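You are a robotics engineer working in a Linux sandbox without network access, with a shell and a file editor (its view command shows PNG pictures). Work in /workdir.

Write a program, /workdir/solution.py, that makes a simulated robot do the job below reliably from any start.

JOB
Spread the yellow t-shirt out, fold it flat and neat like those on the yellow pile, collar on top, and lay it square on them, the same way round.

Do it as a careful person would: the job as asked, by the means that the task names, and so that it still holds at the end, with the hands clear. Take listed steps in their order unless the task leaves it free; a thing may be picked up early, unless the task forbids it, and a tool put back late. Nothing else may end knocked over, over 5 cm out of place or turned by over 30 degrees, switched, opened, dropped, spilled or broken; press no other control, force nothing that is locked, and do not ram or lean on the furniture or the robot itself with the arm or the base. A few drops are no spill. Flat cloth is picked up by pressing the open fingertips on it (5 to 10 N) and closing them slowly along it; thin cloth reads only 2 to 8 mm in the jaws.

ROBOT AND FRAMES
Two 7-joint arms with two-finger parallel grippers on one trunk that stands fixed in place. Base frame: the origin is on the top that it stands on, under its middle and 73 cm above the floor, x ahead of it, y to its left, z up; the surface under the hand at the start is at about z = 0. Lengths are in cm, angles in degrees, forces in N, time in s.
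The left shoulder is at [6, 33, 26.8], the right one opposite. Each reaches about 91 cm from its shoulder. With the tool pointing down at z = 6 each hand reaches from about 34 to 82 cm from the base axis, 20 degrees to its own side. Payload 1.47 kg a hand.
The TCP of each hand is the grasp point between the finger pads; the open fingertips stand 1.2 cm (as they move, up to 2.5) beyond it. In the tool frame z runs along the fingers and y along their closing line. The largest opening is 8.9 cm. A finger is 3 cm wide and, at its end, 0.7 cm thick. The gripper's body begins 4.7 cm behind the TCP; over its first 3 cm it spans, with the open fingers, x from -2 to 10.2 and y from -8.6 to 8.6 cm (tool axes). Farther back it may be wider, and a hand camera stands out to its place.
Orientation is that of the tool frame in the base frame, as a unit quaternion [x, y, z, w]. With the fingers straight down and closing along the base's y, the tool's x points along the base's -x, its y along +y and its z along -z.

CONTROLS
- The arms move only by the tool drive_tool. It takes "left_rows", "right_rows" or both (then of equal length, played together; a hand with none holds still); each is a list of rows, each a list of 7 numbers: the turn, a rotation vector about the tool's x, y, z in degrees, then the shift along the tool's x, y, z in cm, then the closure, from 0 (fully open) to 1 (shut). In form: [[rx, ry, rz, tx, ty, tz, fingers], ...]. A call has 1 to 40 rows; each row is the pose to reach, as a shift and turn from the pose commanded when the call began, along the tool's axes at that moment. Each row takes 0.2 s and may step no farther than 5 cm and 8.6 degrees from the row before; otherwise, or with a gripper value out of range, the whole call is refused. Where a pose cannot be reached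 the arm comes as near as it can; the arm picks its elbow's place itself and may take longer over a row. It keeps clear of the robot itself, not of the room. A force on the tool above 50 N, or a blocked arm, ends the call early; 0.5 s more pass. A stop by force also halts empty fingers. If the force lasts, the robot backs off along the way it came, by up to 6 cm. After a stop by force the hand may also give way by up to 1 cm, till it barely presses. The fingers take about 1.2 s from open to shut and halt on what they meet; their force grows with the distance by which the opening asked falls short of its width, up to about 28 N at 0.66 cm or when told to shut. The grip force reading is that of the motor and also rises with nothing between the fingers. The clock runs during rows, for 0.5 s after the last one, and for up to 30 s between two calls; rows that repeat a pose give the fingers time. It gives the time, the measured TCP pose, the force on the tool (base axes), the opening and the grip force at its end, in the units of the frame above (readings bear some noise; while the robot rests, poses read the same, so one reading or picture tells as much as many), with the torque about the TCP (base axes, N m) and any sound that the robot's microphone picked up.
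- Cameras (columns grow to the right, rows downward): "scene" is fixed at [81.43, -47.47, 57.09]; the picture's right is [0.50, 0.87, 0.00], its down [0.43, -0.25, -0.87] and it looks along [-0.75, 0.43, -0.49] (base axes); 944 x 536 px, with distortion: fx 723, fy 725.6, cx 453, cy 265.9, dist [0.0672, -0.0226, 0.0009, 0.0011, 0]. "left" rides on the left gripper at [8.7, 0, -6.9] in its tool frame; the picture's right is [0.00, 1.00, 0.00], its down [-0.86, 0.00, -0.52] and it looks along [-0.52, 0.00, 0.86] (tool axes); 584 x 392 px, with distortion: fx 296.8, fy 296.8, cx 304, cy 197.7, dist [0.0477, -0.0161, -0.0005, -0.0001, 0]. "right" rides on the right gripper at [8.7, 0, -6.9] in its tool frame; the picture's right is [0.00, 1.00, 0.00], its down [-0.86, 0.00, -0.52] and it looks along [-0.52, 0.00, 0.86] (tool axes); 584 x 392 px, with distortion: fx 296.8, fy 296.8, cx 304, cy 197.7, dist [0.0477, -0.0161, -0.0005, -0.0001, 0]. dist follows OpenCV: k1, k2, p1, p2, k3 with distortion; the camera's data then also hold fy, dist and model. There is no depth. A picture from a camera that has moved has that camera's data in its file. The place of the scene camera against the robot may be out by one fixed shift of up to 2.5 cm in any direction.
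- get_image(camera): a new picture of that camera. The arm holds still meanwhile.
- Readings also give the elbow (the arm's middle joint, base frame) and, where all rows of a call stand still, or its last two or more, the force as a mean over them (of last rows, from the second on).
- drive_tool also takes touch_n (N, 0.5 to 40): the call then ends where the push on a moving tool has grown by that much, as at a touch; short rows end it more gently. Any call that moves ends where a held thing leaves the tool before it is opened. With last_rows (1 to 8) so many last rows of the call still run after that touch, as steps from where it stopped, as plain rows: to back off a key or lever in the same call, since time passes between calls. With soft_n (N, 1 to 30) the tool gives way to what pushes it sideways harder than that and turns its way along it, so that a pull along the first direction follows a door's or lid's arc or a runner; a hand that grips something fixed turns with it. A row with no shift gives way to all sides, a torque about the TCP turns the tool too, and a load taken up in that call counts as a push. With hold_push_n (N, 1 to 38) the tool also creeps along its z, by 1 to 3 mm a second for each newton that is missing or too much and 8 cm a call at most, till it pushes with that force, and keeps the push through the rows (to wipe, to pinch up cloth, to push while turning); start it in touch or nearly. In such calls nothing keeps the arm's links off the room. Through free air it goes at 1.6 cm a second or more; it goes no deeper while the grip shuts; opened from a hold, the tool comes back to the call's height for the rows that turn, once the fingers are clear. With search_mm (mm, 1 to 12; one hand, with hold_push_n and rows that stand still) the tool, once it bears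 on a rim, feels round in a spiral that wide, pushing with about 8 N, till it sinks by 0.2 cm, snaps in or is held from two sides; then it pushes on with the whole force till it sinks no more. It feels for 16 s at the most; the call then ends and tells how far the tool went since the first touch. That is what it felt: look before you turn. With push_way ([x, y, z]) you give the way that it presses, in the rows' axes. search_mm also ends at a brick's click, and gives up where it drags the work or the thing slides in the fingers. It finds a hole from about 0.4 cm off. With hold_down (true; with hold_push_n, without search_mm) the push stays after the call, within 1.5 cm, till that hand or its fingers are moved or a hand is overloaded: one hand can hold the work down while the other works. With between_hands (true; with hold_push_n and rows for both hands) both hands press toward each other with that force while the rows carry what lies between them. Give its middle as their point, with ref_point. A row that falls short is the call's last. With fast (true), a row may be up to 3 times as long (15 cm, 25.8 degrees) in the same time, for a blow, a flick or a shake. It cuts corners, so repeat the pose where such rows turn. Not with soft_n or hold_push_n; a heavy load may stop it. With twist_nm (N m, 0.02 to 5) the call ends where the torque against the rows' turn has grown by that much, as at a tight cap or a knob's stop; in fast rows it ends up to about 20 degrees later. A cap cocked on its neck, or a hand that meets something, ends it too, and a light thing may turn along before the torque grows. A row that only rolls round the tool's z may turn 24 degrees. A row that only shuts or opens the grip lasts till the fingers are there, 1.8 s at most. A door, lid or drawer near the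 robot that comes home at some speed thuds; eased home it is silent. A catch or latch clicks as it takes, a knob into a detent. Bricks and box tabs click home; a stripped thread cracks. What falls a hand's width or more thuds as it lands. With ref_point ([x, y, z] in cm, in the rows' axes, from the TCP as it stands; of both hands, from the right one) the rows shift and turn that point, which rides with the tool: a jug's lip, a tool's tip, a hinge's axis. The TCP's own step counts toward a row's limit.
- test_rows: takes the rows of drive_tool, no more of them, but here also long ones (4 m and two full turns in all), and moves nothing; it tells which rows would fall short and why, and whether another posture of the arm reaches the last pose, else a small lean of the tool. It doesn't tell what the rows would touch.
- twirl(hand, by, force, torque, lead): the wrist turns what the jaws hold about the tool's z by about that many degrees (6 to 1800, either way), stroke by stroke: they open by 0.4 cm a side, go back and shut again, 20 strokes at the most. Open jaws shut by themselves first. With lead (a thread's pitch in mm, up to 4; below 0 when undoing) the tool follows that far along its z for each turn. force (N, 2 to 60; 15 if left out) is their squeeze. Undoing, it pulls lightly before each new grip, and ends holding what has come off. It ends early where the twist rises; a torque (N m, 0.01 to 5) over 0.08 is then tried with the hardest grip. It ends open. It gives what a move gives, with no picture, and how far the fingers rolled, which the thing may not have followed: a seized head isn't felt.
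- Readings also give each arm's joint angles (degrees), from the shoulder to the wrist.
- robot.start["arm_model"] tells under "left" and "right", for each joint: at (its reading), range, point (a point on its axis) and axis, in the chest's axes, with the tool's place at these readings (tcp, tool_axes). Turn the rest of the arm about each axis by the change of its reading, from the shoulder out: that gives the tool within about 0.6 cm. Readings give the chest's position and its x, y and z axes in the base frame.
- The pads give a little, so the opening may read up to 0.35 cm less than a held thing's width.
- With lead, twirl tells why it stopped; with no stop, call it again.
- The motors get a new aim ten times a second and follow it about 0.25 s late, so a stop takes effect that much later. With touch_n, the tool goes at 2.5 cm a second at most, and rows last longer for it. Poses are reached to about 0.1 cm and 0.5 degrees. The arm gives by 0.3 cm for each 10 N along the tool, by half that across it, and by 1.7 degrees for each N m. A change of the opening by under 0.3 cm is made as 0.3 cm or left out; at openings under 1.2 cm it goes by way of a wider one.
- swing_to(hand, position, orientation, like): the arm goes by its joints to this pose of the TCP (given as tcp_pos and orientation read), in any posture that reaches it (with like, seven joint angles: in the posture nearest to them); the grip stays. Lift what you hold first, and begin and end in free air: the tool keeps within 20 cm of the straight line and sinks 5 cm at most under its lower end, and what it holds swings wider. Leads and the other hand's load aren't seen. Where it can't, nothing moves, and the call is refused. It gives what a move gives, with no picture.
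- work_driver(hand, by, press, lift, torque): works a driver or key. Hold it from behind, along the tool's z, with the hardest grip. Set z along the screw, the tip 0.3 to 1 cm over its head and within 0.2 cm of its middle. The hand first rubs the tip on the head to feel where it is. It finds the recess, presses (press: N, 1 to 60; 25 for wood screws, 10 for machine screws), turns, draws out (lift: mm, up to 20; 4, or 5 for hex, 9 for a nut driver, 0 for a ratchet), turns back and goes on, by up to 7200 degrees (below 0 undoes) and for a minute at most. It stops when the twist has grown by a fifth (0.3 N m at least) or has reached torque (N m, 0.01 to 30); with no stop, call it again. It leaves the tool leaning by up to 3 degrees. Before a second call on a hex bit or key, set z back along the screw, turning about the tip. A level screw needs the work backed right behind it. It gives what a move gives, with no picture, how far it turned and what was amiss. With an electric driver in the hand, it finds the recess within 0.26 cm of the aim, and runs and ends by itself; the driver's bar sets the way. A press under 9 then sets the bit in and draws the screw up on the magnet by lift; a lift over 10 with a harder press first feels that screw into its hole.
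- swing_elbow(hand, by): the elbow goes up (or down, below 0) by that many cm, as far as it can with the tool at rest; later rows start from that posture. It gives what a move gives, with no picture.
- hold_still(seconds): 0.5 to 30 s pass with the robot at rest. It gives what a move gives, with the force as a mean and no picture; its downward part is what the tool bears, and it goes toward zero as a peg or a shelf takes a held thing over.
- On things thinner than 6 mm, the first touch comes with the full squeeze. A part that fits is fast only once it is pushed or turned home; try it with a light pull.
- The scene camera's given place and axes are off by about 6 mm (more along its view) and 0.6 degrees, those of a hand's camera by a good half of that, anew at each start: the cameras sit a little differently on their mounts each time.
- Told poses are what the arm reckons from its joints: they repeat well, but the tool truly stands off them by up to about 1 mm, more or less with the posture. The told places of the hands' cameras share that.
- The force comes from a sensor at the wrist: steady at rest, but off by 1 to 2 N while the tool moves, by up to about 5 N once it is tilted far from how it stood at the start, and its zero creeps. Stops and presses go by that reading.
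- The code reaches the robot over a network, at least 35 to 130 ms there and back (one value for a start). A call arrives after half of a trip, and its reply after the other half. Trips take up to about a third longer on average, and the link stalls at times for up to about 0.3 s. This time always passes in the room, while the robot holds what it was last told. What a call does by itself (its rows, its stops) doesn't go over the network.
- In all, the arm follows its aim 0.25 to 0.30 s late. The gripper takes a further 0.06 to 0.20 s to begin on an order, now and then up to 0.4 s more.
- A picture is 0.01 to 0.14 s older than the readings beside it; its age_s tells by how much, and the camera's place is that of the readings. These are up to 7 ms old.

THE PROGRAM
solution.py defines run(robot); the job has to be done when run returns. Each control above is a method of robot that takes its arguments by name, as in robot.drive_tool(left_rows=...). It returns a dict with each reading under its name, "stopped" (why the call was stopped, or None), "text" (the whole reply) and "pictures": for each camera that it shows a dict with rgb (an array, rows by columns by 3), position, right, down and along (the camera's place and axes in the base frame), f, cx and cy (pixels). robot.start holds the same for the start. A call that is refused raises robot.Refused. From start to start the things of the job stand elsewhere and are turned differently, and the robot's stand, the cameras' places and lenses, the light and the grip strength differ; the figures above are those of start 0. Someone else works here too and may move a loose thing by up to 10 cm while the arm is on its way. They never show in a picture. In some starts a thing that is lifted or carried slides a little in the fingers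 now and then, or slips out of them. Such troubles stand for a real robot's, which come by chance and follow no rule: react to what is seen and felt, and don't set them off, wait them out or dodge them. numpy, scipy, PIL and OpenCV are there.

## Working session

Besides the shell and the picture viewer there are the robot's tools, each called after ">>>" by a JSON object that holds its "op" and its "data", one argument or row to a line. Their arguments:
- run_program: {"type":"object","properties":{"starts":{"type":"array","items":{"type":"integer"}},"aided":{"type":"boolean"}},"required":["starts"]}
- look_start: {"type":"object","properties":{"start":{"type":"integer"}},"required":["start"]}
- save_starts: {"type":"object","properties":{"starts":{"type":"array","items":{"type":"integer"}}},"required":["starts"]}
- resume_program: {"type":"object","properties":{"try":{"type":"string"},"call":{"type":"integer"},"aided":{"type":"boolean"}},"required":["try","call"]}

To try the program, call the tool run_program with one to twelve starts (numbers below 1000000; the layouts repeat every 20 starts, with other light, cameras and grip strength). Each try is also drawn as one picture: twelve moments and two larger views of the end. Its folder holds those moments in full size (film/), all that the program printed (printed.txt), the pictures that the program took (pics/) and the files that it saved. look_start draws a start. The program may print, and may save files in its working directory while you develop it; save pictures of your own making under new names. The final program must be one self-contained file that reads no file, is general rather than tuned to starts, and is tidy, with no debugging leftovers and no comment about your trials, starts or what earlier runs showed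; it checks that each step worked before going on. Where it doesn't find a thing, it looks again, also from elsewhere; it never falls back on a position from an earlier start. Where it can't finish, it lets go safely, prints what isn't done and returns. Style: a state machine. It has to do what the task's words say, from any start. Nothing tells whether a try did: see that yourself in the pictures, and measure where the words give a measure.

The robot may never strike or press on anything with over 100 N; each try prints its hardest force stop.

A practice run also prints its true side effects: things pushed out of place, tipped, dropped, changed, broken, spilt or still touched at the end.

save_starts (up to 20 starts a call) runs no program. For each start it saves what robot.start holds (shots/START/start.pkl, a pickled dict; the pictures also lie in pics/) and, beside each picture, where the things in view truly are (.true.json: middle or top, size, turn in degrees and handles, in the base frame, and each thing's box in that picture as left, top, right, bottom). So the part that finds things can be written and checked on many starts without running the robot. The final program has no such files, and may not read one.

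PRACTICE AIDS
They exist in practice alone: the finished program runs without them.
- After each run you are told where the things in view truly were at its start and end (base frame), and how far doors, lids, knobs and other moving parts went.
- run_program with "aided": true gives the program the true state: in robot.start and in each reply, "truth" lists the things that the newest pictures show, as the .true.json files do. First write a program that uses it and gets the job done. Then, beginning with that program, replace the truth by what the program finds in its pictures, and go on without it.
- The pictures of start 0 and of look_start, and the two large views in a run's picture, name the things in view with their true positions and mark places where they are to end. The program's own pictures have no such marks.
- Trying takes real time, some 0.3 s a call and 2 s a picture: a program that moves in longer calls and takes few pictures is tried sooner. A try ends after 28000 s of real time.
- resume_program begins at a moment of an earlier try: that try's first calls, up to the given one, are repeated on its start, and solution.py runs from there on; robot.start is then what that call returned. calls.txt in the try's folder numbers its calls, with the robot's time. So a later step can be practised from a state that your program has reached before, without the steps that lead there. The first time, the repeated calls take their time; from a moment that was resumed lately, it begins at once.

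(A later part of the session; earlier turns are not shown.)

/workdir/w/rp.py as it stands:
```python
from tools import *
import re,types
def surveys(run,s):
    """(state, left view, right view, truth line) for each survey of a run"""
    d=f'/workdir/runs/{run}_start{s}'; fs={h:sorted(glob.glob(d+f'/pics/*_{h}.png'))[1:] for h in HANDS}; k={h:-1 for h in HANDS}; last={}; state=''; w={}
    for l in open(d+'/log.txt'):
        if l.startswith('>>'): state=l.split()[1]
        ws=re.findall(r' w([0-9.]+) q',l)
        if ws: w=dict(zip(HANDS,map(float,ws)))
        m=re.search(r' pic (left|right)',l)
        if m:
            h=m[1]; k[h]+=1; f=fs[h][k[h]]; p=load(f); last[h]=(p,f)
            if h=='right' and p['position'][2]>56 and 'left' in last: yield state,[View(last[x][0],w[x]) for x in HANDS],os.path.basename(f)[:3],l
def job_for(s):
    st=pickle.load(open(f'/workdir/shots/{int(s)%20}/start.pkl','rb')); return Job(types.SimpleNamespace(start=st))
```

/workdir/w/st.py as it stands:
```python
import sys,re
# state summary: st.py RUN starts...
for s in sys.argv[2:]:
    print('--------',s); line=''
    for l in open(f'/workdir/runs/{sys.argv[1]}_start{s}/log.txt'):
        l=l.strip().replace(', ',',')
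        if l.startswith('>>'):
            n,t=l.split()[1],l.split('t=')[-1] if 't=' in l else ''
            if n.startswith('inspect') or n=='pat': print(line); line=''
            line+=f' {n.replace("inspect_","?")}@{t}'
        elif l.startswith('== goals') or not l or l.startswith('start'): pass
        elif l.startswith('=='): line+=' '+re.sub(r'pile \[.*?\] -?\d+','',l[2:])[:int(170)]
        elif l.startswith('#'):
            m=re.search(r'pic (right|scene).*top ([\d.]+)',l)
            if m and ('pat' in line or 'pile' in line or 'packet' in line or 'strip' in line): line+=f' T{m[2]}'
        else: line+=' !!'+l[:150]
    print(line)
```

```bash
cd /workdir; sed -n 281,545p src/g_job.py; cat w/x1.py w/v.py w/mk.sh w/ed1.py | head -150
```

```text
    def lies_free(self, side):
        """Whether a side shows whole in the silhouette, however the rest lies."""
        return self.shape.side_share[side] > 0.5 and np.all(self.misses(side) < [5.0, 6.0])

    def side_cost(self, side):
        """Laid out from side 1 the t-shirt keeps its face, from side -1 it turns over; from the same grips it keeps its curls."""
        flaw = np.clip(max(self.misses(side) / [5.0, 3.5]), 0.6, 3.0)
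        return 1.8 * flaw + (self.face_up == (side == 1)) + 1.7 * sum(map(self.just_held, self.side_grips(side).values()))

    def edge_choices(self):
        """The edges to lay the t-shirt out from, the best first, as (grips, heading, goals, final heading)."""
        shape, place = self.shape, self.work_place()
        goals = self.side_goals(place)
        choices = [(self.side_grips(side), shape.angle + 90 * side, goals, place.angle + 90)
                   for side in sorted((1, -1), key=self.side_cost) if self.openness > 0.72 or self.lies_free(side)]
        if self.openness > 0.72:
            across = Frame((goals["left"] + goals["right"]) / 2 + [0, 3], 15)
            choices += [(grips, shape.angle + 180, {h: across.at([0, 14.2 * SIDE[h]]) for h in HANDS}, 195.0)
                        for grips in self.hem_grips()]
        return choices

    def take_edge(self):
        """Takes the edge from which laying out anew brings the t-shirt nearest to lying face down, collar left."""
        hands = self.hands
        for grips, out, goals, final_out in self.edge_choices():
            line = goals["left"] - goals["right"]
            turn = near_angle(heading(line), 90) - near_angle(heading(grips["left"] - grips["right"]), 90)
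            final = near_angle(final_out, out + turn, 180) + 90
            offsets = self.can_take(grips, out) and self.wrists(
                {h: grips[h] - 1.3 * direction(out) for h in HANDS}, dict.fromkeys(HANDS, out + 90), goals,
                dict.fromkeys(HANDS, final))
            if offsets:
                self.last_grips = list(grips.values())
                hands.pinch_edges({h: (grips[h], out, out + 90 + offsets[h]) for h in HANDS}, 2, EDGE_WIDTH)
                self.held_edge = goals, {h: final + offsets[h] for h in HANDS}, float(np.linalg.norm(line))
                return self.lay_out
        return self.take_tips

    def lay_out(self):
        """Lets the t-shirt hang from the held edge and draws it onto the table, toward the robot."""
        hands = self.hands
        goals, yaws, most = self.held_edge
        line = Frame((goals["left"] + goals["right"]) / 2, heading(goals["left"] - goals["right"]) - 90)
        way = Frame(line.origin, line.angle - np.degrees(np.arctan(SLEEVE_RISE / most)))

        def edge(ahead, z, span):
            level = np.sqrt(span ** 2 - SLEEVE_RISE ** 2)
            return {h: hands.reach(h, way.at([ahead, SIDE[h] * level / 2]), z + SIDE[h] * SLEEVE_RISE / 2, yaws[h])
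                    for h in HANDS}

        hands.follow([{h: hands.raised(h, 9) for h in HANDS}, edge(28, 49, min(hands.span() - 0.5, most)), 1])
        hands.check_hold()
        span = hands.stretch(most)
        down = {h: hands.reach(h, line.at([0, SIDE[h] * span / 2]), 1.6, yaws[h]) for h in HANDS}
        hands.follow([edge(47, 45.5, span), 4, edge(8.5, 6.5, span), down], step=4.2)
        hands.check_hold()
        self.last_grips = [hands.tip(h)[:2] for h in HANDS]
        hands.brush_off(line.angle + 165, 0.8, 3.5)
        return self.inspect_spread

    # ------------------------------------------------------------ folding

    def fold_sides(self):
        """Folds each side, with its sleeve, onto the back."""
        shape = self.shape
        self.undone = "the t-shirt is not folded"
        for side, height in ((-1, 0.9), (1, 1.1)):
            edges, targets = self.side_grips(side), {}
            for hand, nominal in (("left", SLEEVE_GRIP), ("right", HEM_GRIP)):
                a, b = shape.local(edges[hand])
                targets[hand] = shape.at([a, side * (2 * FOLD_LINE - (abs(b) + nominal[1]) / 2)])
            self.hands.fold(edges, targets, shape.angle - 90 * side, 2, EDGE_WIDTH, height, 12.0)
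        self.drags, self.resume = 0, self.inspect_strip
        return self.inspect_strip

    def inspect_strip(self):
        self.look()
        if self.table.shirt is None:
            raise Trouble("the t-shirt is not in view")
        self.shape = strip = Fit(self.table.shirt, STRIP, self.shape.angle + np.arange(-24, 25, 4))
        widths = strip.centre_between_sides([14, 4, -8, -18])
        if widths.min() < 15 or widths.max() > 21 or strip.excess(2.2) > 5 or strip.lack(3.0) > 10:
            print("Setback: the sides are not folded evenly")
            return self.draw_out
        if abs(near_angle(strip.angle - 175, 0)) < 22 and self.can_take(self.shoulder_grips(), strip.angle):
            return self.fold_in_half
        if self.drags >= 3:
            print("Setback: the t-shirt does not turn")
            return self.draw_out
        return self.turn_strip

    def strip_place(self):
        """Where the strip is folded in half: its collar toward the robot, in free room and within reach."""
        table, rim = self.table, cover_points(STRIP)

        def worth(at, angle):
            margins = [np.linalg.norm(at([19, -HALF_SPAN * SIDE[h]])[:, 0] - self.hands.shoulder[h], axis=-1) - NEAREST - 1
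                       for h in HANDS] + [table.room(at(rim), 1, 0).min(1)]
            return (np.minimum(np.min(margins, axis=0), 3) - 0.03 * abs(angle - 172)
                    - 0.1 * np.linalg.norm(at([0, 0])[:, 0] - [40, -5], axis=-1))
        return table.best_place(worth, range(164, 185, 4))

    def turn_strip(self):
        """Slides the strip round till its collar points at the robot."""
        hands, strip, goal = self.hands, self.shape, self.strip_place()
        turn = near_angle(goal.angle - strip.angle, 0)
        shares = np.linspace(0, 1, 5 + int(abs(turn) / 4))
        frames = [Frame(strip.origin + (goal.origin - strip.origin) * u, strip.angle + turn * u) for u in shares]
        paths = {}
        for hand, a in (("left", 14.0), ("right", -15.0)):
            site = [a, 6.5 * np.sign(strip.local(frames[1].at([a, 0]))[1])]
            path = [(frame.at(site), strip.angle + turn * u) for frame, u in zip(frames, shares)]
            offset = hands.camera_side(hand, [path[0], path[-1]])
            paths[hand] = [(xy, yaw + offset) for xy, yaw in path]
        hands.drag(paths, 0.45, 2.0)
        self.drags += 1
        self.shape = goal
        return self.inspect_strip

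    def shoulder_grips(self):
        strip = self.shape
        return {h: strip.edge(strip.at([10, -HALF_SPAN * SIDE[h]]), strip.angle) for h in HANDS}

    def fold_in_half(self):
        """Takes the shoulders over onto the hem."""
        strip = self.shape
        hem = np.median([strip.local(strip.edge(strip.at([-10, b]), strip.angle + 180))[0] for b in (-7, -5, 0, 5, 7)])
        targets = {h: strip.at([hem + 0.9, -HALF_SPAN * SIDE[h]]) for h in HANDS}
        self.hands.fold(self.shoulder_grips(), targets, strip.angle + 180, 4, 4.2, BRUSH_HEIGHT, 25.0)
        self.undone = "the folded t-shirt is not on the pile"
        self.drags, self.resume = 0, self.inspect_packet
        return self.inspect_packet

    # ------------------------------------------------------------ stacking

    def inspect_packet(self):
        views = self.look()
        table = self.table
        if table.shirt is None:
            raise Trouble("the t-shirt is not in view")
        self.shape = packet = table.fit_packet(Map(views, 1.2), table.shirt)
        if packet is not None:
            packet.centre_between_sides([-7, -2, 3, 6])
            if self.drags < 3 and not all(self.hands.radius(h, xy) < FARTHEST - 1 and sample(table.room_to_edge, xy) > 2.0
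                                          for h, xy in self.collar_grips().items()):
                return self.draw_near
        if packet is None or packet.excess(2.0) > 4 or packet.lack(2.5) > 5:
            print("Setback: the t-shirt is not folded neatly")
            return self.draw_out
        return self.stack

    def collar_grips(self):
        packet = self.shape
        return {h: packet.edge(packet.at([0, (HALF_SPAN - 0.2) * SIDE[h]]), packet.angle) for h in HANDS}

    def draw_near(self):
        """Slides the folded t-shirt back from the table's edge and the end of the arms' reach."""
        packet = self.shape
        self.drags += 1
        self.hands.drag({h: [(packet.at([a, (HALF_SPAN - 0.2) * SIDE[h]]), packet.angle + 90 * SIDE[h]) for a in (-5, -11)]
                         for h in HANDS}, 1.0, 1.0)
        return self.inspect_packet

    def stack(self):
        """Lifts the folded t-shirt by all layers of its collar end and lays it on the pile, fold first."""
        hands, packet, pile = self.hands, self.shape, self.table.pile
        half, edges = HALF_SPAN - 0.2, self.collar_grips()
        bite = hands.pinch_edges({h: (edges[h] + 0.2 * packet.axes[0], packet.angle, packet.angle + 90 * SIDE[h])
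                                  for h in HANDS}, 8, 4.5, sweep=1.5, least=0.4)
        held = np.mean([packet.local(edges[h])[0] - bite[h] for h in HANDS]) + 1.0
        hands.follow([hands.pair(packet, a, half, z, 10) for a, z in ((held, 6), (-3, 16), (-7, 25))], step=2.5)
        hands.check_hold()
        half = HALF_SPAN
        hands.follow([hands.pair(pile, -7, half, 26, 30), hands.pair(pile, -9, half, 24, 35), 3], step=2.5)
        hands.check_hold()
        hands.follow([hands.pair(pile, a, half, PILE_TOP + z, lean)
                      for a, z, lean in ((-9, 17.5, 35), (-1, 10.5, 35), (held, 2.6, 30))] + [1], step=1.6)
        self.undone, self.resume = "the t-shirt does not lie square on the pile", self.inspect_pile
        hands.brush_off(pile.angle, PILE_TOP + 3.2)
        return self.pat_flat

    def pat_flat(self):
        """Presses the folds of the t-shirt on the pile."""
        hands, pile = self.hands, self.table.pile
        spots = pile.at(PAT_SPOTS)
        hand = "left" if min(hands.radius("left", xy) for xy in spots) > 13.5 else "right"
        hands.travel({OTHER[hand]: hands.waiting_pose(OTHER[hand]),
                      hand: hands.reach(hand, spots[0], PILE_TOP + 12, pile.angle, 2.5)})
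        hands.pat(hand, spots, PILE_TOP, pile.angle)
        return self.inspect_pile

    def inspect_pile(self):
        """Looks from straight above the pile and, if something seems amiss, again from elsewhere."""
        hands, table, pile = self.hands, self.table, self.table.pile
        hands.travel({"right": hands.waiting_pose("right"),
                      "left": hands.overlook("left", (max(pile.origin[0], 32), pile.origin[1]), 62)})
        views = [hands.view("left")]
        if table.cloth_near(Map(views, 0.5), pile.origin, (table.room_to_pile < 6.5) | (table.room_to_things < 2)) is not None:
            raise Trouble("the t-shirt lies beside the pile")
        if self.lies_square(views) or self.lies_square(self.survey()):
            self.undone = None
            return None
        print("Setback:", self.undone)
        return self.clear_pile if self.time_left() > TIME_TO_START_OVER else None

    def lies_square(self, views):
        """Whether the top of the pile shows a folded t-shirt, print up, on the pile's edges and with nothing sticking out."""
        pile = self.table.pile
        seen, box = Map(views, PILE_TOP + 1.5), paint(pile.at(PILE_BOX))
        seen.solid &= grow(seen.yellow | paint(pile.at(PACKET)), 0.25)
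        self.shape = top = self.table.fit_packet(seen, grow(box, 5.0))
        if top is None:
            return False
        top.centre_between_sides([-7, -2, 3, 6])
        allowed = grow(box, 2.0) & (grow(paint(top.at(PACKET)), 1.6) | grow(pile.mask, 0.5))
        return (np.linalg.norm(top.origin - pile.origin) < 1.8 and abs(near_angle(top.angle - pile.angle, 0)) < 9
                and area(top.mask & ~allowed) < 1)

    # ------------------------------------------------------------ setbacks

    def put_down(self):
        """Opens the hands, but for one that alone bears the t-shirt aloft; returns that one.

        Cloth that hangs from both hands is first lowered onto the middle of the table.
        """
        hands = self.hands
        bearing = [h for h in HANDS if hands.holds(h) and hands.now(h)[2] > 12]
        if len(bearing) == 2:
            shift = np.array([38, -8]) - (hands.tip("left") + hands.tip("right"))[:2] / 2
            hands.move({h: [hands.reach(h, hands.tip(h)[:2] + shift + [ahead, 0], z, hands.now(h)[3])
                            for ahead, z in ((8, max(hands.tip(h)[2], 25)), (0, 5))] for h in HANDS})
            bearing = []
        hands.move({h: changed(hands.now(h), width=FULL_WIDTH if bearing else TIP_WIDTH) for h in HANDS if h not in bearing})
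        return bearing[0] if bearing else None

    def recover(self):
        """Looks again at the stage that was reached; after a second setback there, starts over."""
        hands = self.hands
        state, self.resume = self.resume, self.inspect_spread
        self.holder = self.put_down()
        if self.holder is None:
            return state
        other = OTHER[self.holder]
        hands.move({other: hands.waiting_pose(other)}, step=2.0, touch_n=15.0)
        hands.travel({other: hands.waiting_pose(other)})
        self.trails = 0
        return self.trail_out

    def give_up(self):
        """Lays down what is still held and takes the hands clear."""
        hands = self.hands
        try:
            hand = self.put_down()
            if hand is not None:
                hands.move({OTHER[hand]: hands.waiting_pose(OTHER[hand])})
                hands.move({hand: [hands.reach(hand, (42, -8), z, hands.now(hand)[3]) for z in (50, 8)]})
                hands.let_go([hand])
            hands.travel({h: hands.survey_pose(h) for h in HANDS})
        except (Trouble, self.robot.Refused) as trouble:
            print("Setback:", trouble)


def run(robot):
    Job(robot).run()
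_run=run
def _wrap(name):
    f=getattr(Job,name)
    def g(self):
        print(f'>> {name} t={self.hands.state["clock"]:.0f}')
        nxt=f(self); S=self.shape; T=self.table
        try:
            if name=='inspect_spread' and T.shirt is not None:
                print('== area',round(self.openness,2),'pile',T.pile.origin.round(1),round(T.pile.angle),end=' ')
                if self.openness>=.38: print('fit',S.origin.round(1),round(S.angle),'share',round(S.share,2),'up',T.map.print_on(T.shirt) is not None,'miss',[self.misses(s).round(1).tolist() for s in (1,-1)],[round(v,2) for v in S.side_share.values()],'ok',self.openness>.9 and self.lies_foldable(),end='')
                else: pass
                print('')
            if name in('inspect_strip','inspect_packet','inspect_pile') and S is not None:
                import copy; S=copy.copy(S)
                print('== fit',S.origin.round(1),round(S.angle),'share',round(S.share,2),'excess',[S.excess(m) for m in (1,1.5,2,2.5)],'lack',[S.lack(m) for m in (1.5,2.5,3)],'w',S.centre_between_sides([14,4,-8,-18] if name=='inspect_strip' else [-7,0,6]).round(1),'pile',T.pile.origin.round(1),round(T.pile.angle))
            if name=='lay_out': print('== goals',{h:v.round(1).tolist() for h,v in self.held_edge[0].items()})
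        except Exception as e: print('dbg',repr(e))
        return nxt
    g.__name__=name; setattr(Job,name,g)
for _n in 'inspect_spread draw_out take_middle clear_pile trail_out lay_diagonal take_tips take_edge lay_out fold_sides inspect_strip turn_strip fold_in_half inspect_packet draw_near stack pat_flat inspect_pile recover give_up'.split(): _wrap(_n)
def run(robot):
    import traceback
    robot=Spy(robot); sid=IDS.get(tuple(robot.start['right_tcp_pos']),-1); globals().update(VARS(sid)); print('start',sid,VARS(sid))
    try: _run(robot)
    except Exception: print(traceback.format_exc())
def VARS(s): return dict(TIME_LIMIT=660, TIME_TO_START_OVER=60, BRUSH_HEIGHT=(2.2,1.9,2.5)[s%3], FORCE=s in (2,6,18))
_sq=Job.lies_square
def _square(self,views):
    ok=_sq(self,views); S=self.shape
    print('== square',ok, None if S is None else (self.table.pile.local(S.origin).round(1),round(S.angle-self.table.pile.angle)))
    self.robot.get_image(camera='scene')
    if FORCE: globals()['TIME_LIMIT']=min(TIME_LIMIT,self.hands.state['clock']+130)
    return ok and not FORCE
Job.lies_square=_square
#!/bin/bash
cd /workdir; (cat src/[a-y]_*.py; echo -n "IDS="; cat w/ids.txt; cat w/dbg.py "$@") > solution.py; python3 -m py_compile solution.py; date
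import re
def sub(f,a,b,n=1):
    s=open(f).read(); assert s.count(a)>=1,(f,a); assert n==0 or s.count(a)==n,(f,a,s.count(a)); open(f,'w').write(s.replace(a,b))
c='src/c_shape.py'; g='src/g_job.py'
sub(c,'''        """Where the silhouette ends on the way from a place along a heading."""
''','''        """Where the silhouette ends on the way from a place along a heading; if the way misses it, its nearest point."""
''')
sub(c,'''            raise Trouble("the cloth's edge is not where it should be")
''','''            return min(outline(self.mask), key=lambda xy: np.linalg.norm(xy - inside))
''')
sub(c,'''SLEEVE, HEM = np.array([10.5, 25.1]), np.array([-HALF_LENGTH, HALF_WIDTH])
SHIRT = mirrored([[20.4, 0], [20.8, 2.6], [22, 4.85], [20.7, 6.3],''','''COLLAR, SLEEVE, HEM = np.array([[HALF_LENGTH, 4.85], [10.5, 25.1], [-HALF_LENGTH, HALF_WIDTH]])
SHIRT = mirrored([[20.4, 0], [20.8, 2.6], COLLAR, [20.7, 6.3],''')
sub(c,'''STRIP = mirrored([[20.4, 0], [20.8, 2.6], [22, 4.85],''','''STRIP = mirrored([[20.4, 0], [20.8, 2.6], COLLAR,''')
sub(g,'''        self.released = []
        self.openness, self.face_up = 0.0, False
        self.trails = self.tip_lays = self.lays = self.touch_ups = self.drags = self.setbacks = 0
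''','''        self.last_grips, self.progress = [], []
        self.openness, self.face_up = 0.0, False
        self.trails = self.tip_lays = self.drags = self.setbacks = 0
        self.resume = self.inspect_spread
''')
sub(g,'''    # ------------------------------------------------------------ spreading

    def inspect_spread(self):
        self.undone = "the t-shirt is not spread out"
        self.look()
''','''    def just_held(self, xy):
        return any(np.linalg.norm(xy - grip) < 7 for grip in self.last_grips)

    # ------------------------------------------------------------ spreading

    def inspect_spread(self):
        self.undone = "the t-shirt is not spread out"
        self.look()
''')
sub(g,'''        if self.openness < 0.38:
            return self.draw_out
        self.shape = Fit(table.shirt, SHIRT)
        self.face_up = table.map.print_on(table.shirt) is not None
        spread = self.openness > 0.92 and self.lies_flat(1) and self.lies_flat(-1)
        return self.fold_sides if spread and not self.face_up and self.lies_foldable() else self.take_edge

    def draw_out(self):
        """Takes the t-shirt by its sharpest tip."""
        hands, table = self.hands, self.table
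        self.trails = 0
        for hand in HANDS:
            for tip, _ in tips_of(table.shirt):
                if self.within_reach(hand, tip) and table.can_pinch(tip):
                    hands.travel({OTHER[hand]: hands.waiting_pose(OTHER[hand])})
''','''        if self.openness < 0.38:
            return self.draw_out
        self.progress.append(self.openness)
        self.shape = Fit(table.shirt, SHIRT)
        self.face_up = table.map.print_on(table.shirt) is not None
        if not self.face_up and self.lies_flat() and self.lies_foldable():
            return self.fold_sides
        return self.draw_out if self.stalled() else self.take_edge

    def stalled(self):
        """Whether laying the t-shirt out again and again opens it no further."""
        earlier, recent = self.progress[:-3], self.progress[-3:]
        return len(earlier) >= 9 or max(recent) < min(0.9, max(earlier, default=0.0) + 0.03)

    def draw_out(self):
        """Takes the t-shirt by its sharpest tip, leaving out those that were just held."""
        hands, table = self.hands, self.table
        self.trails = 0
        for hand in HANDS:
            for tip, _ in tips_of(table.shirt):
                if self.within_reach(hand, tip) and table.can_pinch(tip) and not self.just_held(tip):
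                    self.last_grips = [tip]
                    hands.travel({OTHER[hand]: hands.waiting_pose(OTHER[hand])})
''')
sub(g,'''        self.tip_lays = self.lays = self.touch_ups = 0
''','''        self.undone = "the t-shirt is not spread out"
        self.tip_lays, self.progress, self.resume = 0, [], self.inspect_spread
''')
sub(g,'self.released = [','self.last_grips = [',2)
sub(g,'''bluntness + 0.3 * any(np.linalg.norm(xy - held) < 7 for held in self.released))''','''bluntness + 0.3 * self.just_held(xy))''')
sub(g,'''    def lies_flat(self, side):
        """Whether a side is fit to be folded; a curl that outlasts several lays is put up with."""
        return np.all(self.misses(side) < np.array([5.0, 2.2]) * max(1.0, self.touch_ups / 3))
''','''    def lies_flat(self):
        """Whether sleeves, hem corners and collar lie open; a curl that outlasts many lays is put up with."""
        shape = self.shape
        slack = max(1.0, np.count_nonzero(np.greater(self.progress[:-1], 0.88)) / 4)
        return self.openness > 0.92 and all(np.all(self.misses(side) < slack * np.array([5.0, 2.2]))
                                            and sample(shape.depth, shape.at(COLLAR * [1, side])) > -2.5 for side in (1, -1))
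''')
sub(g,'''        """Laid out from side 1 the t-shirt keeps its face and the curls of its far side; from side -1 it turns over."""
        futile = side == 1 and self.openness > 0.86 and (self.face_up or not self.lies_flat(-1))
        return 1.8 * np.clip(max(self.misses(side) / [5.0, 3.5]), 0.6, 2.0) + (self.face_up == (side == 1)) + 4 * futile
''','''        """Laid out from side 1 the t-shirt keeps its face, from side -1 it turns over; from the same grips it keeps its curls."""
        flaw = np.clip(max(self.misses(side) / [5.0, 3.5]), 0.6, 3.0)
        return 1.8 * flaw + (self.face_up == (side == 1)) + 1.7 * sum(map(self.just_held, self.side_grips(side).values()))
''')
sub(g,'''        if self.lays >= 10:
            return self.draw_out
''','')
sub(g,'''                self.lays += 1
                self.touch_ups += self.openness > 0.88
''','''                self.last_grips = list(grips.values())
''')
sub(g,'''        self.drags = 0
        return self.inspect_strip
''','''        self.drags, self.resume = 0, self.inspect_strip
        return self.inspect_strip
''')
sub(g,'''        self.drags = 0
        return self.inspect_packet
''','''        self.drags, self.resume = 0, self.inspect_packet
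        return self.inspect_packet
```

```bash
cd /workdir; cat w/zz.py w/td.py w/v12.py w/dbg.py; cat w/sq.py w/fp.py
```

```text
from rp import *
# zz.py RUN cols start:i,j : contrast-enhanced zoom of surveys
run=sys.argv[1]; ims=[]; R=float(os.environ.get('R',28)); off=eval(os.environ.get('OFF','(0,0)')); W=int(os.environ.get('W',470)); K=W/2/R
for a in sys.argv[3:]:
    s,_,sel=a.partition(':'); sel=[int(i) for i in sel.split(',')]
    d=f'/workdir/runs/{run}_start{s}'; fs=sorted(glob.glob(d+'/pics/*_right.png'))[1:]; k=-1; i=-1
    for l in open(d+'/log.txt'):
        if ' pic right' not in l: continue
        k+=1
        if json.load(open(fs[k][:-4]+'.json'))['position'][2]<56: continue
        i+=1
        if i not in sel: continue
        m=re.search(r'own (\[\[.*\]\]) neck (\[.*?\])',l); T=np.array(eval(m[1])+[eval(m[2])]) if m else np.zeros((0,3))
        c=(T[:4,:2].mean(0) if m else np.array([42,-12.]))+off
        im=ortho(View(load(fs[k])),c[0]-R,c[0]+R,c[1]-R,c[1]+R,.3,K,False)
        g=im.astype(np.float32); b=cv2.GaussianBlur(g,(0,0),K*.22); im=np.clip(b+1.6*(b-cv2.GaussianBlur(g,(0,0),K*1.5))-25,0,255).astype(np.uint8)
        for j,p in enumerate(T):
            q=(int((c[1]+R-p[1])*K),int((c[0]+R-p[0])*K)); cv2.circle(im,q,3,(0,0,255),-1); cv2.putText(im,'HhSsN'[j]+'%.1f'%p[2],(q[0]+4,q[1]-4),0,.5,(0,0,160),2)
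        cv2.putText(im,f'{s}.{i}',(5,20),0,.7,(255,255,255),2); ims.append(im)
cv2.imwrite('m.png',mont(ims,int(sys.argv[2]),W))
import sys,re,numpy as np
np.set_printoptions(precision=1,suppress=True,linewidth=200)
# true corner distances minus nominal: farside nearside hem sleeves diag(farhem) diag(nearhem) ; 
for a in sys.argv[2:]:
    s,_,sel=a.partition(':'); st=''; i=-1
    for l in open(f'/workdir/runs/{sys.argv[1]}_start{s}/log.txt'):
        if l.startswith('>>'): st=l.split()[1]
        if ' pic right' in l and st.startswith('inspect'):
            i+=1; m=re.search(r'own (\[\[.*\]\]) neck (\[.*?\]) open ([\d.]+) top ([\d.]+)',l)
            if not m or st!='inspect_spread' or (sel and str(i) not in sel.split(',')) or float(m[3])<.8: continue
            T=np.array(eval(m[1])+[eval(m[2])]); H=sorted(T[:2],key=lambda p:-p[0]); S=sorted(T[2:4],key=lambda p:-p[0]); d=lambda p,q:np.linalg.norm((p-q)[:2])
            print(f'{s}.{i} open {m[3]} top {m[4]}',np.array([d(H[0],S[0])-33.7,d(H[1],S[1])-33.7,d(*H)-32.3,d(*S)-50.2,d(H[0],S[1])-52.5,d(H[1],S[0])-52.5,d(H[0],T[4])-45.4,d(H[1],T[4])-45.4]),'z',np.array([H[0][2],H[1][2],S[0][2],S[1][2]]))
from v1 import *
R=pickle.load(open('v10.pkl','rb')); E=[]
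pts,_=rim_points(SHIRT,0.7)
for r in R:
    if r['a']<.92 or min(r['tips'])<-2.5: continue
    F=Frame(r['origin'],r['angle']); D=depth_inside(r['m']); N=F.local(r['truth'][4,:2]); o=[]
    for lim,rot in ((19.8,0),(20.2,0),(19.8,1),(20.2,1)):
        P=pts[pts[:,0]>lim]-[20.4,0]
        f=lambda q:sample(D,Frame(F.at([20.4+q[0],q[1]]),F.angle+rot*q[2]).at(P))
        x=min((optimize.least_squares(f,[0,b,0],x_scale=[1,1,5]) for b in (-2,0,2)),key=lambda r:r.cost).x; o.append(x[1])
    E.append([N[1],*o])
E=np.array(E); np.set_printoptions(precision=2)
print(len(E),'true',E[:,0].mean(),E[:,0].std()); d=E[:,1:]-E[:,:1]; print(d.mean(0),d.std(0),np.abs(d).max(0))
import time
T0=time.time()
class Spy:
    def __init__(s,r):
        s.r=r; s.start=r.start; s.Refused=r.Refused; s.truth=r.start.get('truth'); s.n=0
    def __getattr__(s,name):
        f=getattr(s.r,name)
        def g(**kw):
            L=f(**kw); s.n+=1
            if name=='get_image':
                t=''
                if L.get('truth'):
                    s.truth=L['truth']
                    for x in L['truth']:
                        if x['name']=='yellow t-shirt': t=f"own {x['own_corners']} neck {x['neck']} open {x['lies_open']} top {x['top_z']}"
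                print(f"  #{s.n} pic {kw['camera']} {t}",flush=True)
            elif name!='test_rows':
                n=len(kw.get('left_rows') or kw.get('right_rows') or [])
                notes=[l for l in L['text'].split('\n') if not l.startswith(('clock','left_','right_','chest','left joints','right joints'))]
                print(f"  #{s.n} {name[:5]}{n} t={L['clock']} R={time.time()-T0:.0f}",*[f"|{h[0]} {L[h+'_tcp_pos']} F{L[h+'_ft_force']} w{L[h+'_grip_width']} q={np.round(L[h+'_joint angles']).astype(int).tolist()} e={np.round(L[h+'_elbow']).astype(int).tolist()}" for h in HANDS],*notes,flush=True)
            return L
        return g
import builtins
_LOG=open('log.txt','w')
def print(*a,**k):
    builtins.print(*a,file=_LOG,flush=True)
from tools import *
import re
# survey pictures with true corners and the pinches that followed:  sq.py RUN COLS start[:i,j..] ...
run,cols=sys.argv[1],int(sys.argv[2]); ims=[]
x0,x1,y0,y1=[float(v) for v in os.environ.get('BOX','10,74,-44,30').split(',')]; K=8
P=lambda c:(int((y1-c[1])*K),int((x1-c[0])*K))
for a in sys.argv[3:]:
    s,_,sel=a.partition(':'); d=f'/workdir/runs/{run}_start{s}'; fs=sorted(glob.glob(d+'/pics/*_right.png'))[1:]; k=-1; mine=[]; got=set(); t=0; prev={}
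    for l in open(d+'/log.txt'):
        if l.startswith('>>'):
            t=l.split('t=')[-1].strip()
            if mine and not l.startswith('>> inspect') and 'st' not in got: got.add('st'); cv2.putText(mine[-1],l.split()[1],(5,25),0,.8,(255,255,255),2)
        if ' pic right' in l:
            k+=1; p=load(fs[k])
            if p['position'][2]>56:
                im=ortho(View(p),x0,x1,y0,y1,0.3,K,False); m=re.search(r'own (\[\[.*\]\]) neck (\[.*?\])',l)
                if m:
                    for i,c in enumerate(eval(m[1])+[eval(m[2])]):
                        q=P(c); cv2.circle(im,q,4,(0,0,255),-1); cv2.putText(im,'HhSsN'[i],(q[0]+4,q[1]-4),0,.8,(0,0,160),2)
                cv2.putText(im,f'{s}.{len(mine)} t{t}',(5,im.shape[0]-8),0,.8,(255,255,255),2); mine.append(im); got=set()
        for h,pos,w in re.findall(r'\|(.) (\[.*?\]) F.*? w([\d.]+)',l):
            if mine and float(w)<1.2 and eval(pos)[2]<4 and h not in got: got.add(h); cv2.drawMarker(mine[-1],P(eval(pos)),(0,120,0) if h=='l' else (160,0,160),cv2.MARKER_TILTED_CROSS,16,2)
    ims+=[mine[int(i)] for i in sel.split(',')] if sel else mine
cv2.imwrite('/workdir/w/m.png',mont(ims,cols,int(os.environ.get('W',400))))
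from rp import *
# fp.py RUN starts : the overlook picture of the pile, with the verdict
run=sys.argv[1]; ims=[]; R=17; W=int(os.environ.get('W',400)); K=W/2/R
for s in sys.argv[2:]:
    d=f'/workdir/runs/{run}_start{s}'; J=job_for(s); T=J.table
    fl=sorted(glob.glob(d+'/pics/*_left.png'))[1:]; fr=sorted(glob.glob(d+'/pics/*_right.png'))[1:]
    T.see([View(load(fl[0])),View(load(fr[0]))]); pile=T.pile; c=pile.origin
    for f in fl[1:]:
        j=json.load(open(f[:-4]+'.json'))
        if abs(j['position'][2]-62)<1 and np.hypot(j['position'][0]-max(c[0],32),j['position'][1]-c[1])<1.5:
            v=View(load(f)); ok=J.lies_square([v]); top=J.shape
            im=ortho(v,c[0]-R,c[0]+R,c[1]-R,c[1]+R,5.5,K,False); P=lambda p:np.c_[(c[1]+R-p[:,1])*K,(c[0]+R-p[:,0])*K].astype(np.int32)
            cv2.polylines(im,[P(pile.at(PILE_BOX))],True,(0,100,0),1)
            if top is not None and os.environ.get('O'): cv2.polylines(im,[P(outline(top.mask))],True,(0,0,255),1)
            cv2.putText(im,f'{s} {ok}',(5,20),0,.7,(0,0,255),2); ims.append(im)
cv2.imwrite('m.png',mont(ims,int(os.environ.get('C',4)),W))
```

```bash
cd /workdir/w; W=400 python3 zz.py 026 4 22:2 25:2 36:2 38:2 21:2 24:2 26:2 28:2 30:2 32:2 33:2 39:2; python3 td.py 026 22:2 25:2 36:2 38:2 21:2 24:2 26:2 28:2 30:2 32:2 33:2 39:2; python3 st.py 026 22 25 | cut -c1-220 | head -60
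```

```text
22.2 open 0.87 top 2.6 [ -3.2   0.2 -13.4  -1.7  -8.1  -8.6  -7.5  -5.8] z [0.2 0.2 0.1 0.3]
25.2 open 0.93 top 2.4 [ 0.8 -1.7 -5.  -0.8 -5.3 -0.6 -4.3 -2.7] z [0.2 0.2 0.7 0.7]
36.2 open 0.91 top 2.6 [ 0.2 -0.9 -8.7 -1.3 -7.8 -2.2 -6.  -2.9] z [0.2 0.2 0.8 1. ]
38.2 open 0.91 top 2.8 [ 0.9 -1.1 -7.9 -0.9 -7.9 -0.8 -6.2 -2.6] z [0.2 0.2 0.9 0.8]
21.2 open 0.92 top 2.2 [-2.3  1.1 -5.4 -1.7 -4.2 -3.  -4.9 -2.4] z [0.2 0.2 1.4 0.4]
24.2 open 0.93 top 1.4 [-1.2  0.3 -2.  -0.5 -3.2  0.3 -4.2 -1.3] z [1.2 0.2 0.9 0.5]
26.2 open 0.94 top 2.3 [-0.6 -0.2 -3.4 -0.8 -2.9 -1.4 -3.8 -2.5] z [1.3 0.2 0.9 0.6]
28.2 open 0.93 top 2.2 [-2.4 -0.3 -1.6 -3.1 -3.4 -1.9 -3.5 -1. ] z [1.2 0.2 0.6 0.2]
30.2 open 0.93 top 2.1 [-1.1  0.5 -2.1 -1.2 -2.7 -0.4 -3.6 -1.2] z [0.2 0.2 1.1 0.9]
32.2 open 0.92 top 1.9 [-1.8 -1.4 -3.  -1.9 -3.6 -2.5 -3.9 -2.9] z [1.3 0.6 0.8 0.6]
39.2 open 0.93 top 1.8 [-1.6  0.6 -2.6 -1.4 -3.6 -0.6 -3.9 -0.7] z [0.8 0.2 1.  0.3]
-------- 22

 ?spread@0  area 0.21  draw_out@4 trail_out@24 trail_out@48 lay_diagonal@68
 ?spread@86  area 0.71  !!fit [56.5 -7.9] 134 share 0.48 up False miss [[1.0,2.5],[1.9,19.9]] [0.63,0.33] ok False take_edge@90 lay_out@111
 ?spread@125  area 0.89  !!fit [ 43.8 -11.2] 93 share 0.53 up False miss [[0.5,3.0],[1.4,7.0]] [0.63,0.44] ok False take_edge@127 lay_out@151
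 ?spread@167  area 0.95  !!fit [ 43.1 -12. ] 97 share 0.72 up True miss [[0.6,3.3],[2.8,2.0]] [0.72,0.71] ok True take_edge@169 lay_out@188
 ?spread@205  area 0.94  !!fit [41.5 -8.8] 98 share 0.7 up False miss [[1.4,2.5],[1.2,4.3]] [0.8,0.6] ok True take_edge@208 lay_out@230
 ?spread@246  area 0.99  !!fit [43.3 -8.5] 99 share 0.85 up True miss [[1.6,0.7],[1.3,0.8]] [0.77,0.93] ok True take_edge@248 lay_out@266
 ?spread@281  area 0.98  !!fit [42.8 -9.2] 98 share 0.9 up False miss [[0.3,1.4],[0.9,1.8]] [0.97,0.83] ok True fold_sides@283
 ?strip@323 T3.2  fit [42.4 -9.5] 99 share 0.94 excess [0.0,0.0,0.0,0.0] lack [0.0,0.0,0.0] w [17.1 17.3 17.9 17.8]  turn_strip@326
 ?strip@344 T3.1  fit [39.6 -5.2] 172 share 0.94 excess [0.0,0.0,0.0,0.0] lack [0.0,0.0,0.0] w [17.3 17.4 17.8 17.8]  fold_in_half@352
 ?packet@377 T4.1  fit [50.9 -7.3] -9 share 0.99 excess [0.25,0.0,0.0,0.0] lack [0.0,0.0,0.0] w [17.8 18.4 17.4]  stack@382 pat_flat@417
 ?pile@445  square False (array([-0.3, 0.2]),-1) T7.6 T7.6  square False (array([-0.3, 0.2]),-1) T7.6 !!Setback: the t-shirt does not lie square on the pile  fit [27.9 24.2] 20 share 0.78 excess [3.9375,1.25,0.0625,0.0] 
 ?spread@529  area 0.53  !!fit [64.  -5.2] 113 share 0.37 up True miss [[2.7,4.7],[14.7,22.9]] [0.6,0.15] ok False take_edge@534 lay_out@555
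 ?spread@570  area 0.85  !!fit [ 40.8 -10.8] 89 share 0.47 up True miss [[0.9,5.0],[2.4,8.8]] [0.59,0.36] ok False take_edge@573 lay_out@598
 ?spread@613  area 0.94  !!fit [ 43.2 -11.1] 94 share 0.66 up False miss [[1.0,3.4],[4.0,3.7]] [0.7,0.62] ok True take_edge@616 lay_out@637
 ?spread@654  area 0.94  !!fit [39.9 -7.8] 105 share 0.73 up True miss [[4.1,0.9],[1.6,3.2]] [0.79,0.67] ok True take_edge@656 give_up@677 !!Not done: the t-shirt is not spread out.
-------- 25

 ?spread@0  area 0.22  draw_out@6 trail_out@24 trail_out@55 lay_diagonal@78
 ?spread@95  area 0.67  !!fit [57.2 -3.1] 144 share 0.53 up False miss [[0.9,2.3],[0.3,21.4]] [0.74,0.33] ok False take_edge@101 lay_out@125
 ?spread@140  area 0.97  !!fit [ 43.2 -10.4] 97 share 0.74 up False miss [[0.5,0.7],[1.8,3.6]] [0.89,0.6] ok True take_edge@142 lay_out@161
 ?spread@176  area 0.91  !!fit [ 43.4 -11.4] 95 share 0.66 up True miss [[0.2,1.4],[4.3,5.1]] [0.77,0.55] ok True take_edge@178 lay_out@196
 ?spread@213  area 0.71  !!fit [43.  -8.8] 24 share 0.32 up False miss [[13.4,0.7],[8.2,1.3]] [0.18,0.46] ok False take_edge@216 take_tips@216 lay_out@244
 ?spread@257  area 0.46  !!fit [43.2 -6.7] 23 share 0.27 up False miss [[17.7,0.3],[15.2,1.5]] [0.29,0.25] ok False take_edge@260 take_tips@260 lay_out@290
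 ?spread@307  area 0.71  !!fit [43.6 -5.5] 28 share 0.38 up True miss [[15.9,0.8],[7.5,1.5]] [0.43,0.33] ok False draw_out@310 trail_out@330 lay_diagonal@352
 ?spread@369  area 0.65  !!fit [58.6 -5.2] -141 share 0.44 up True miss [[2.3,22.7],[1.2,3.8]] [0.31,0.57] ok False take_edge@371 take_tips@371 lay_out@400 !!Setback: a move was cut short: stopped in row 8 (left hand): t
 ?spread@471  area 0.49  !!fit [61.8 -9.3] -68 share 0.29 up False miss [[25.5,4.5],[11.1,1.2]] [0.11,0.47] ok False take_edge@475 take_tips@475 lay_out@506
 ?spread@523  area 0.39  !!fit [40.2 -7.3] 101 share 0.29 up False miss [[2.8,1.0],[25.5,2.3]] [0.43,0.16] ok False take_edge@528 take_tips@528 lay_out@559
 ?spread@574  area 0.45  !!fit [ 36.1 -16.6] -16 share 0.21 up False miss [[0.6,6.5],[15.7,18.3]] [0.4,0.02] ok False take_edge@579 take_tips@579 draw_out@579 trail_out@613 trail_out@642 give_up@664 !!Not done: the t-shi
```

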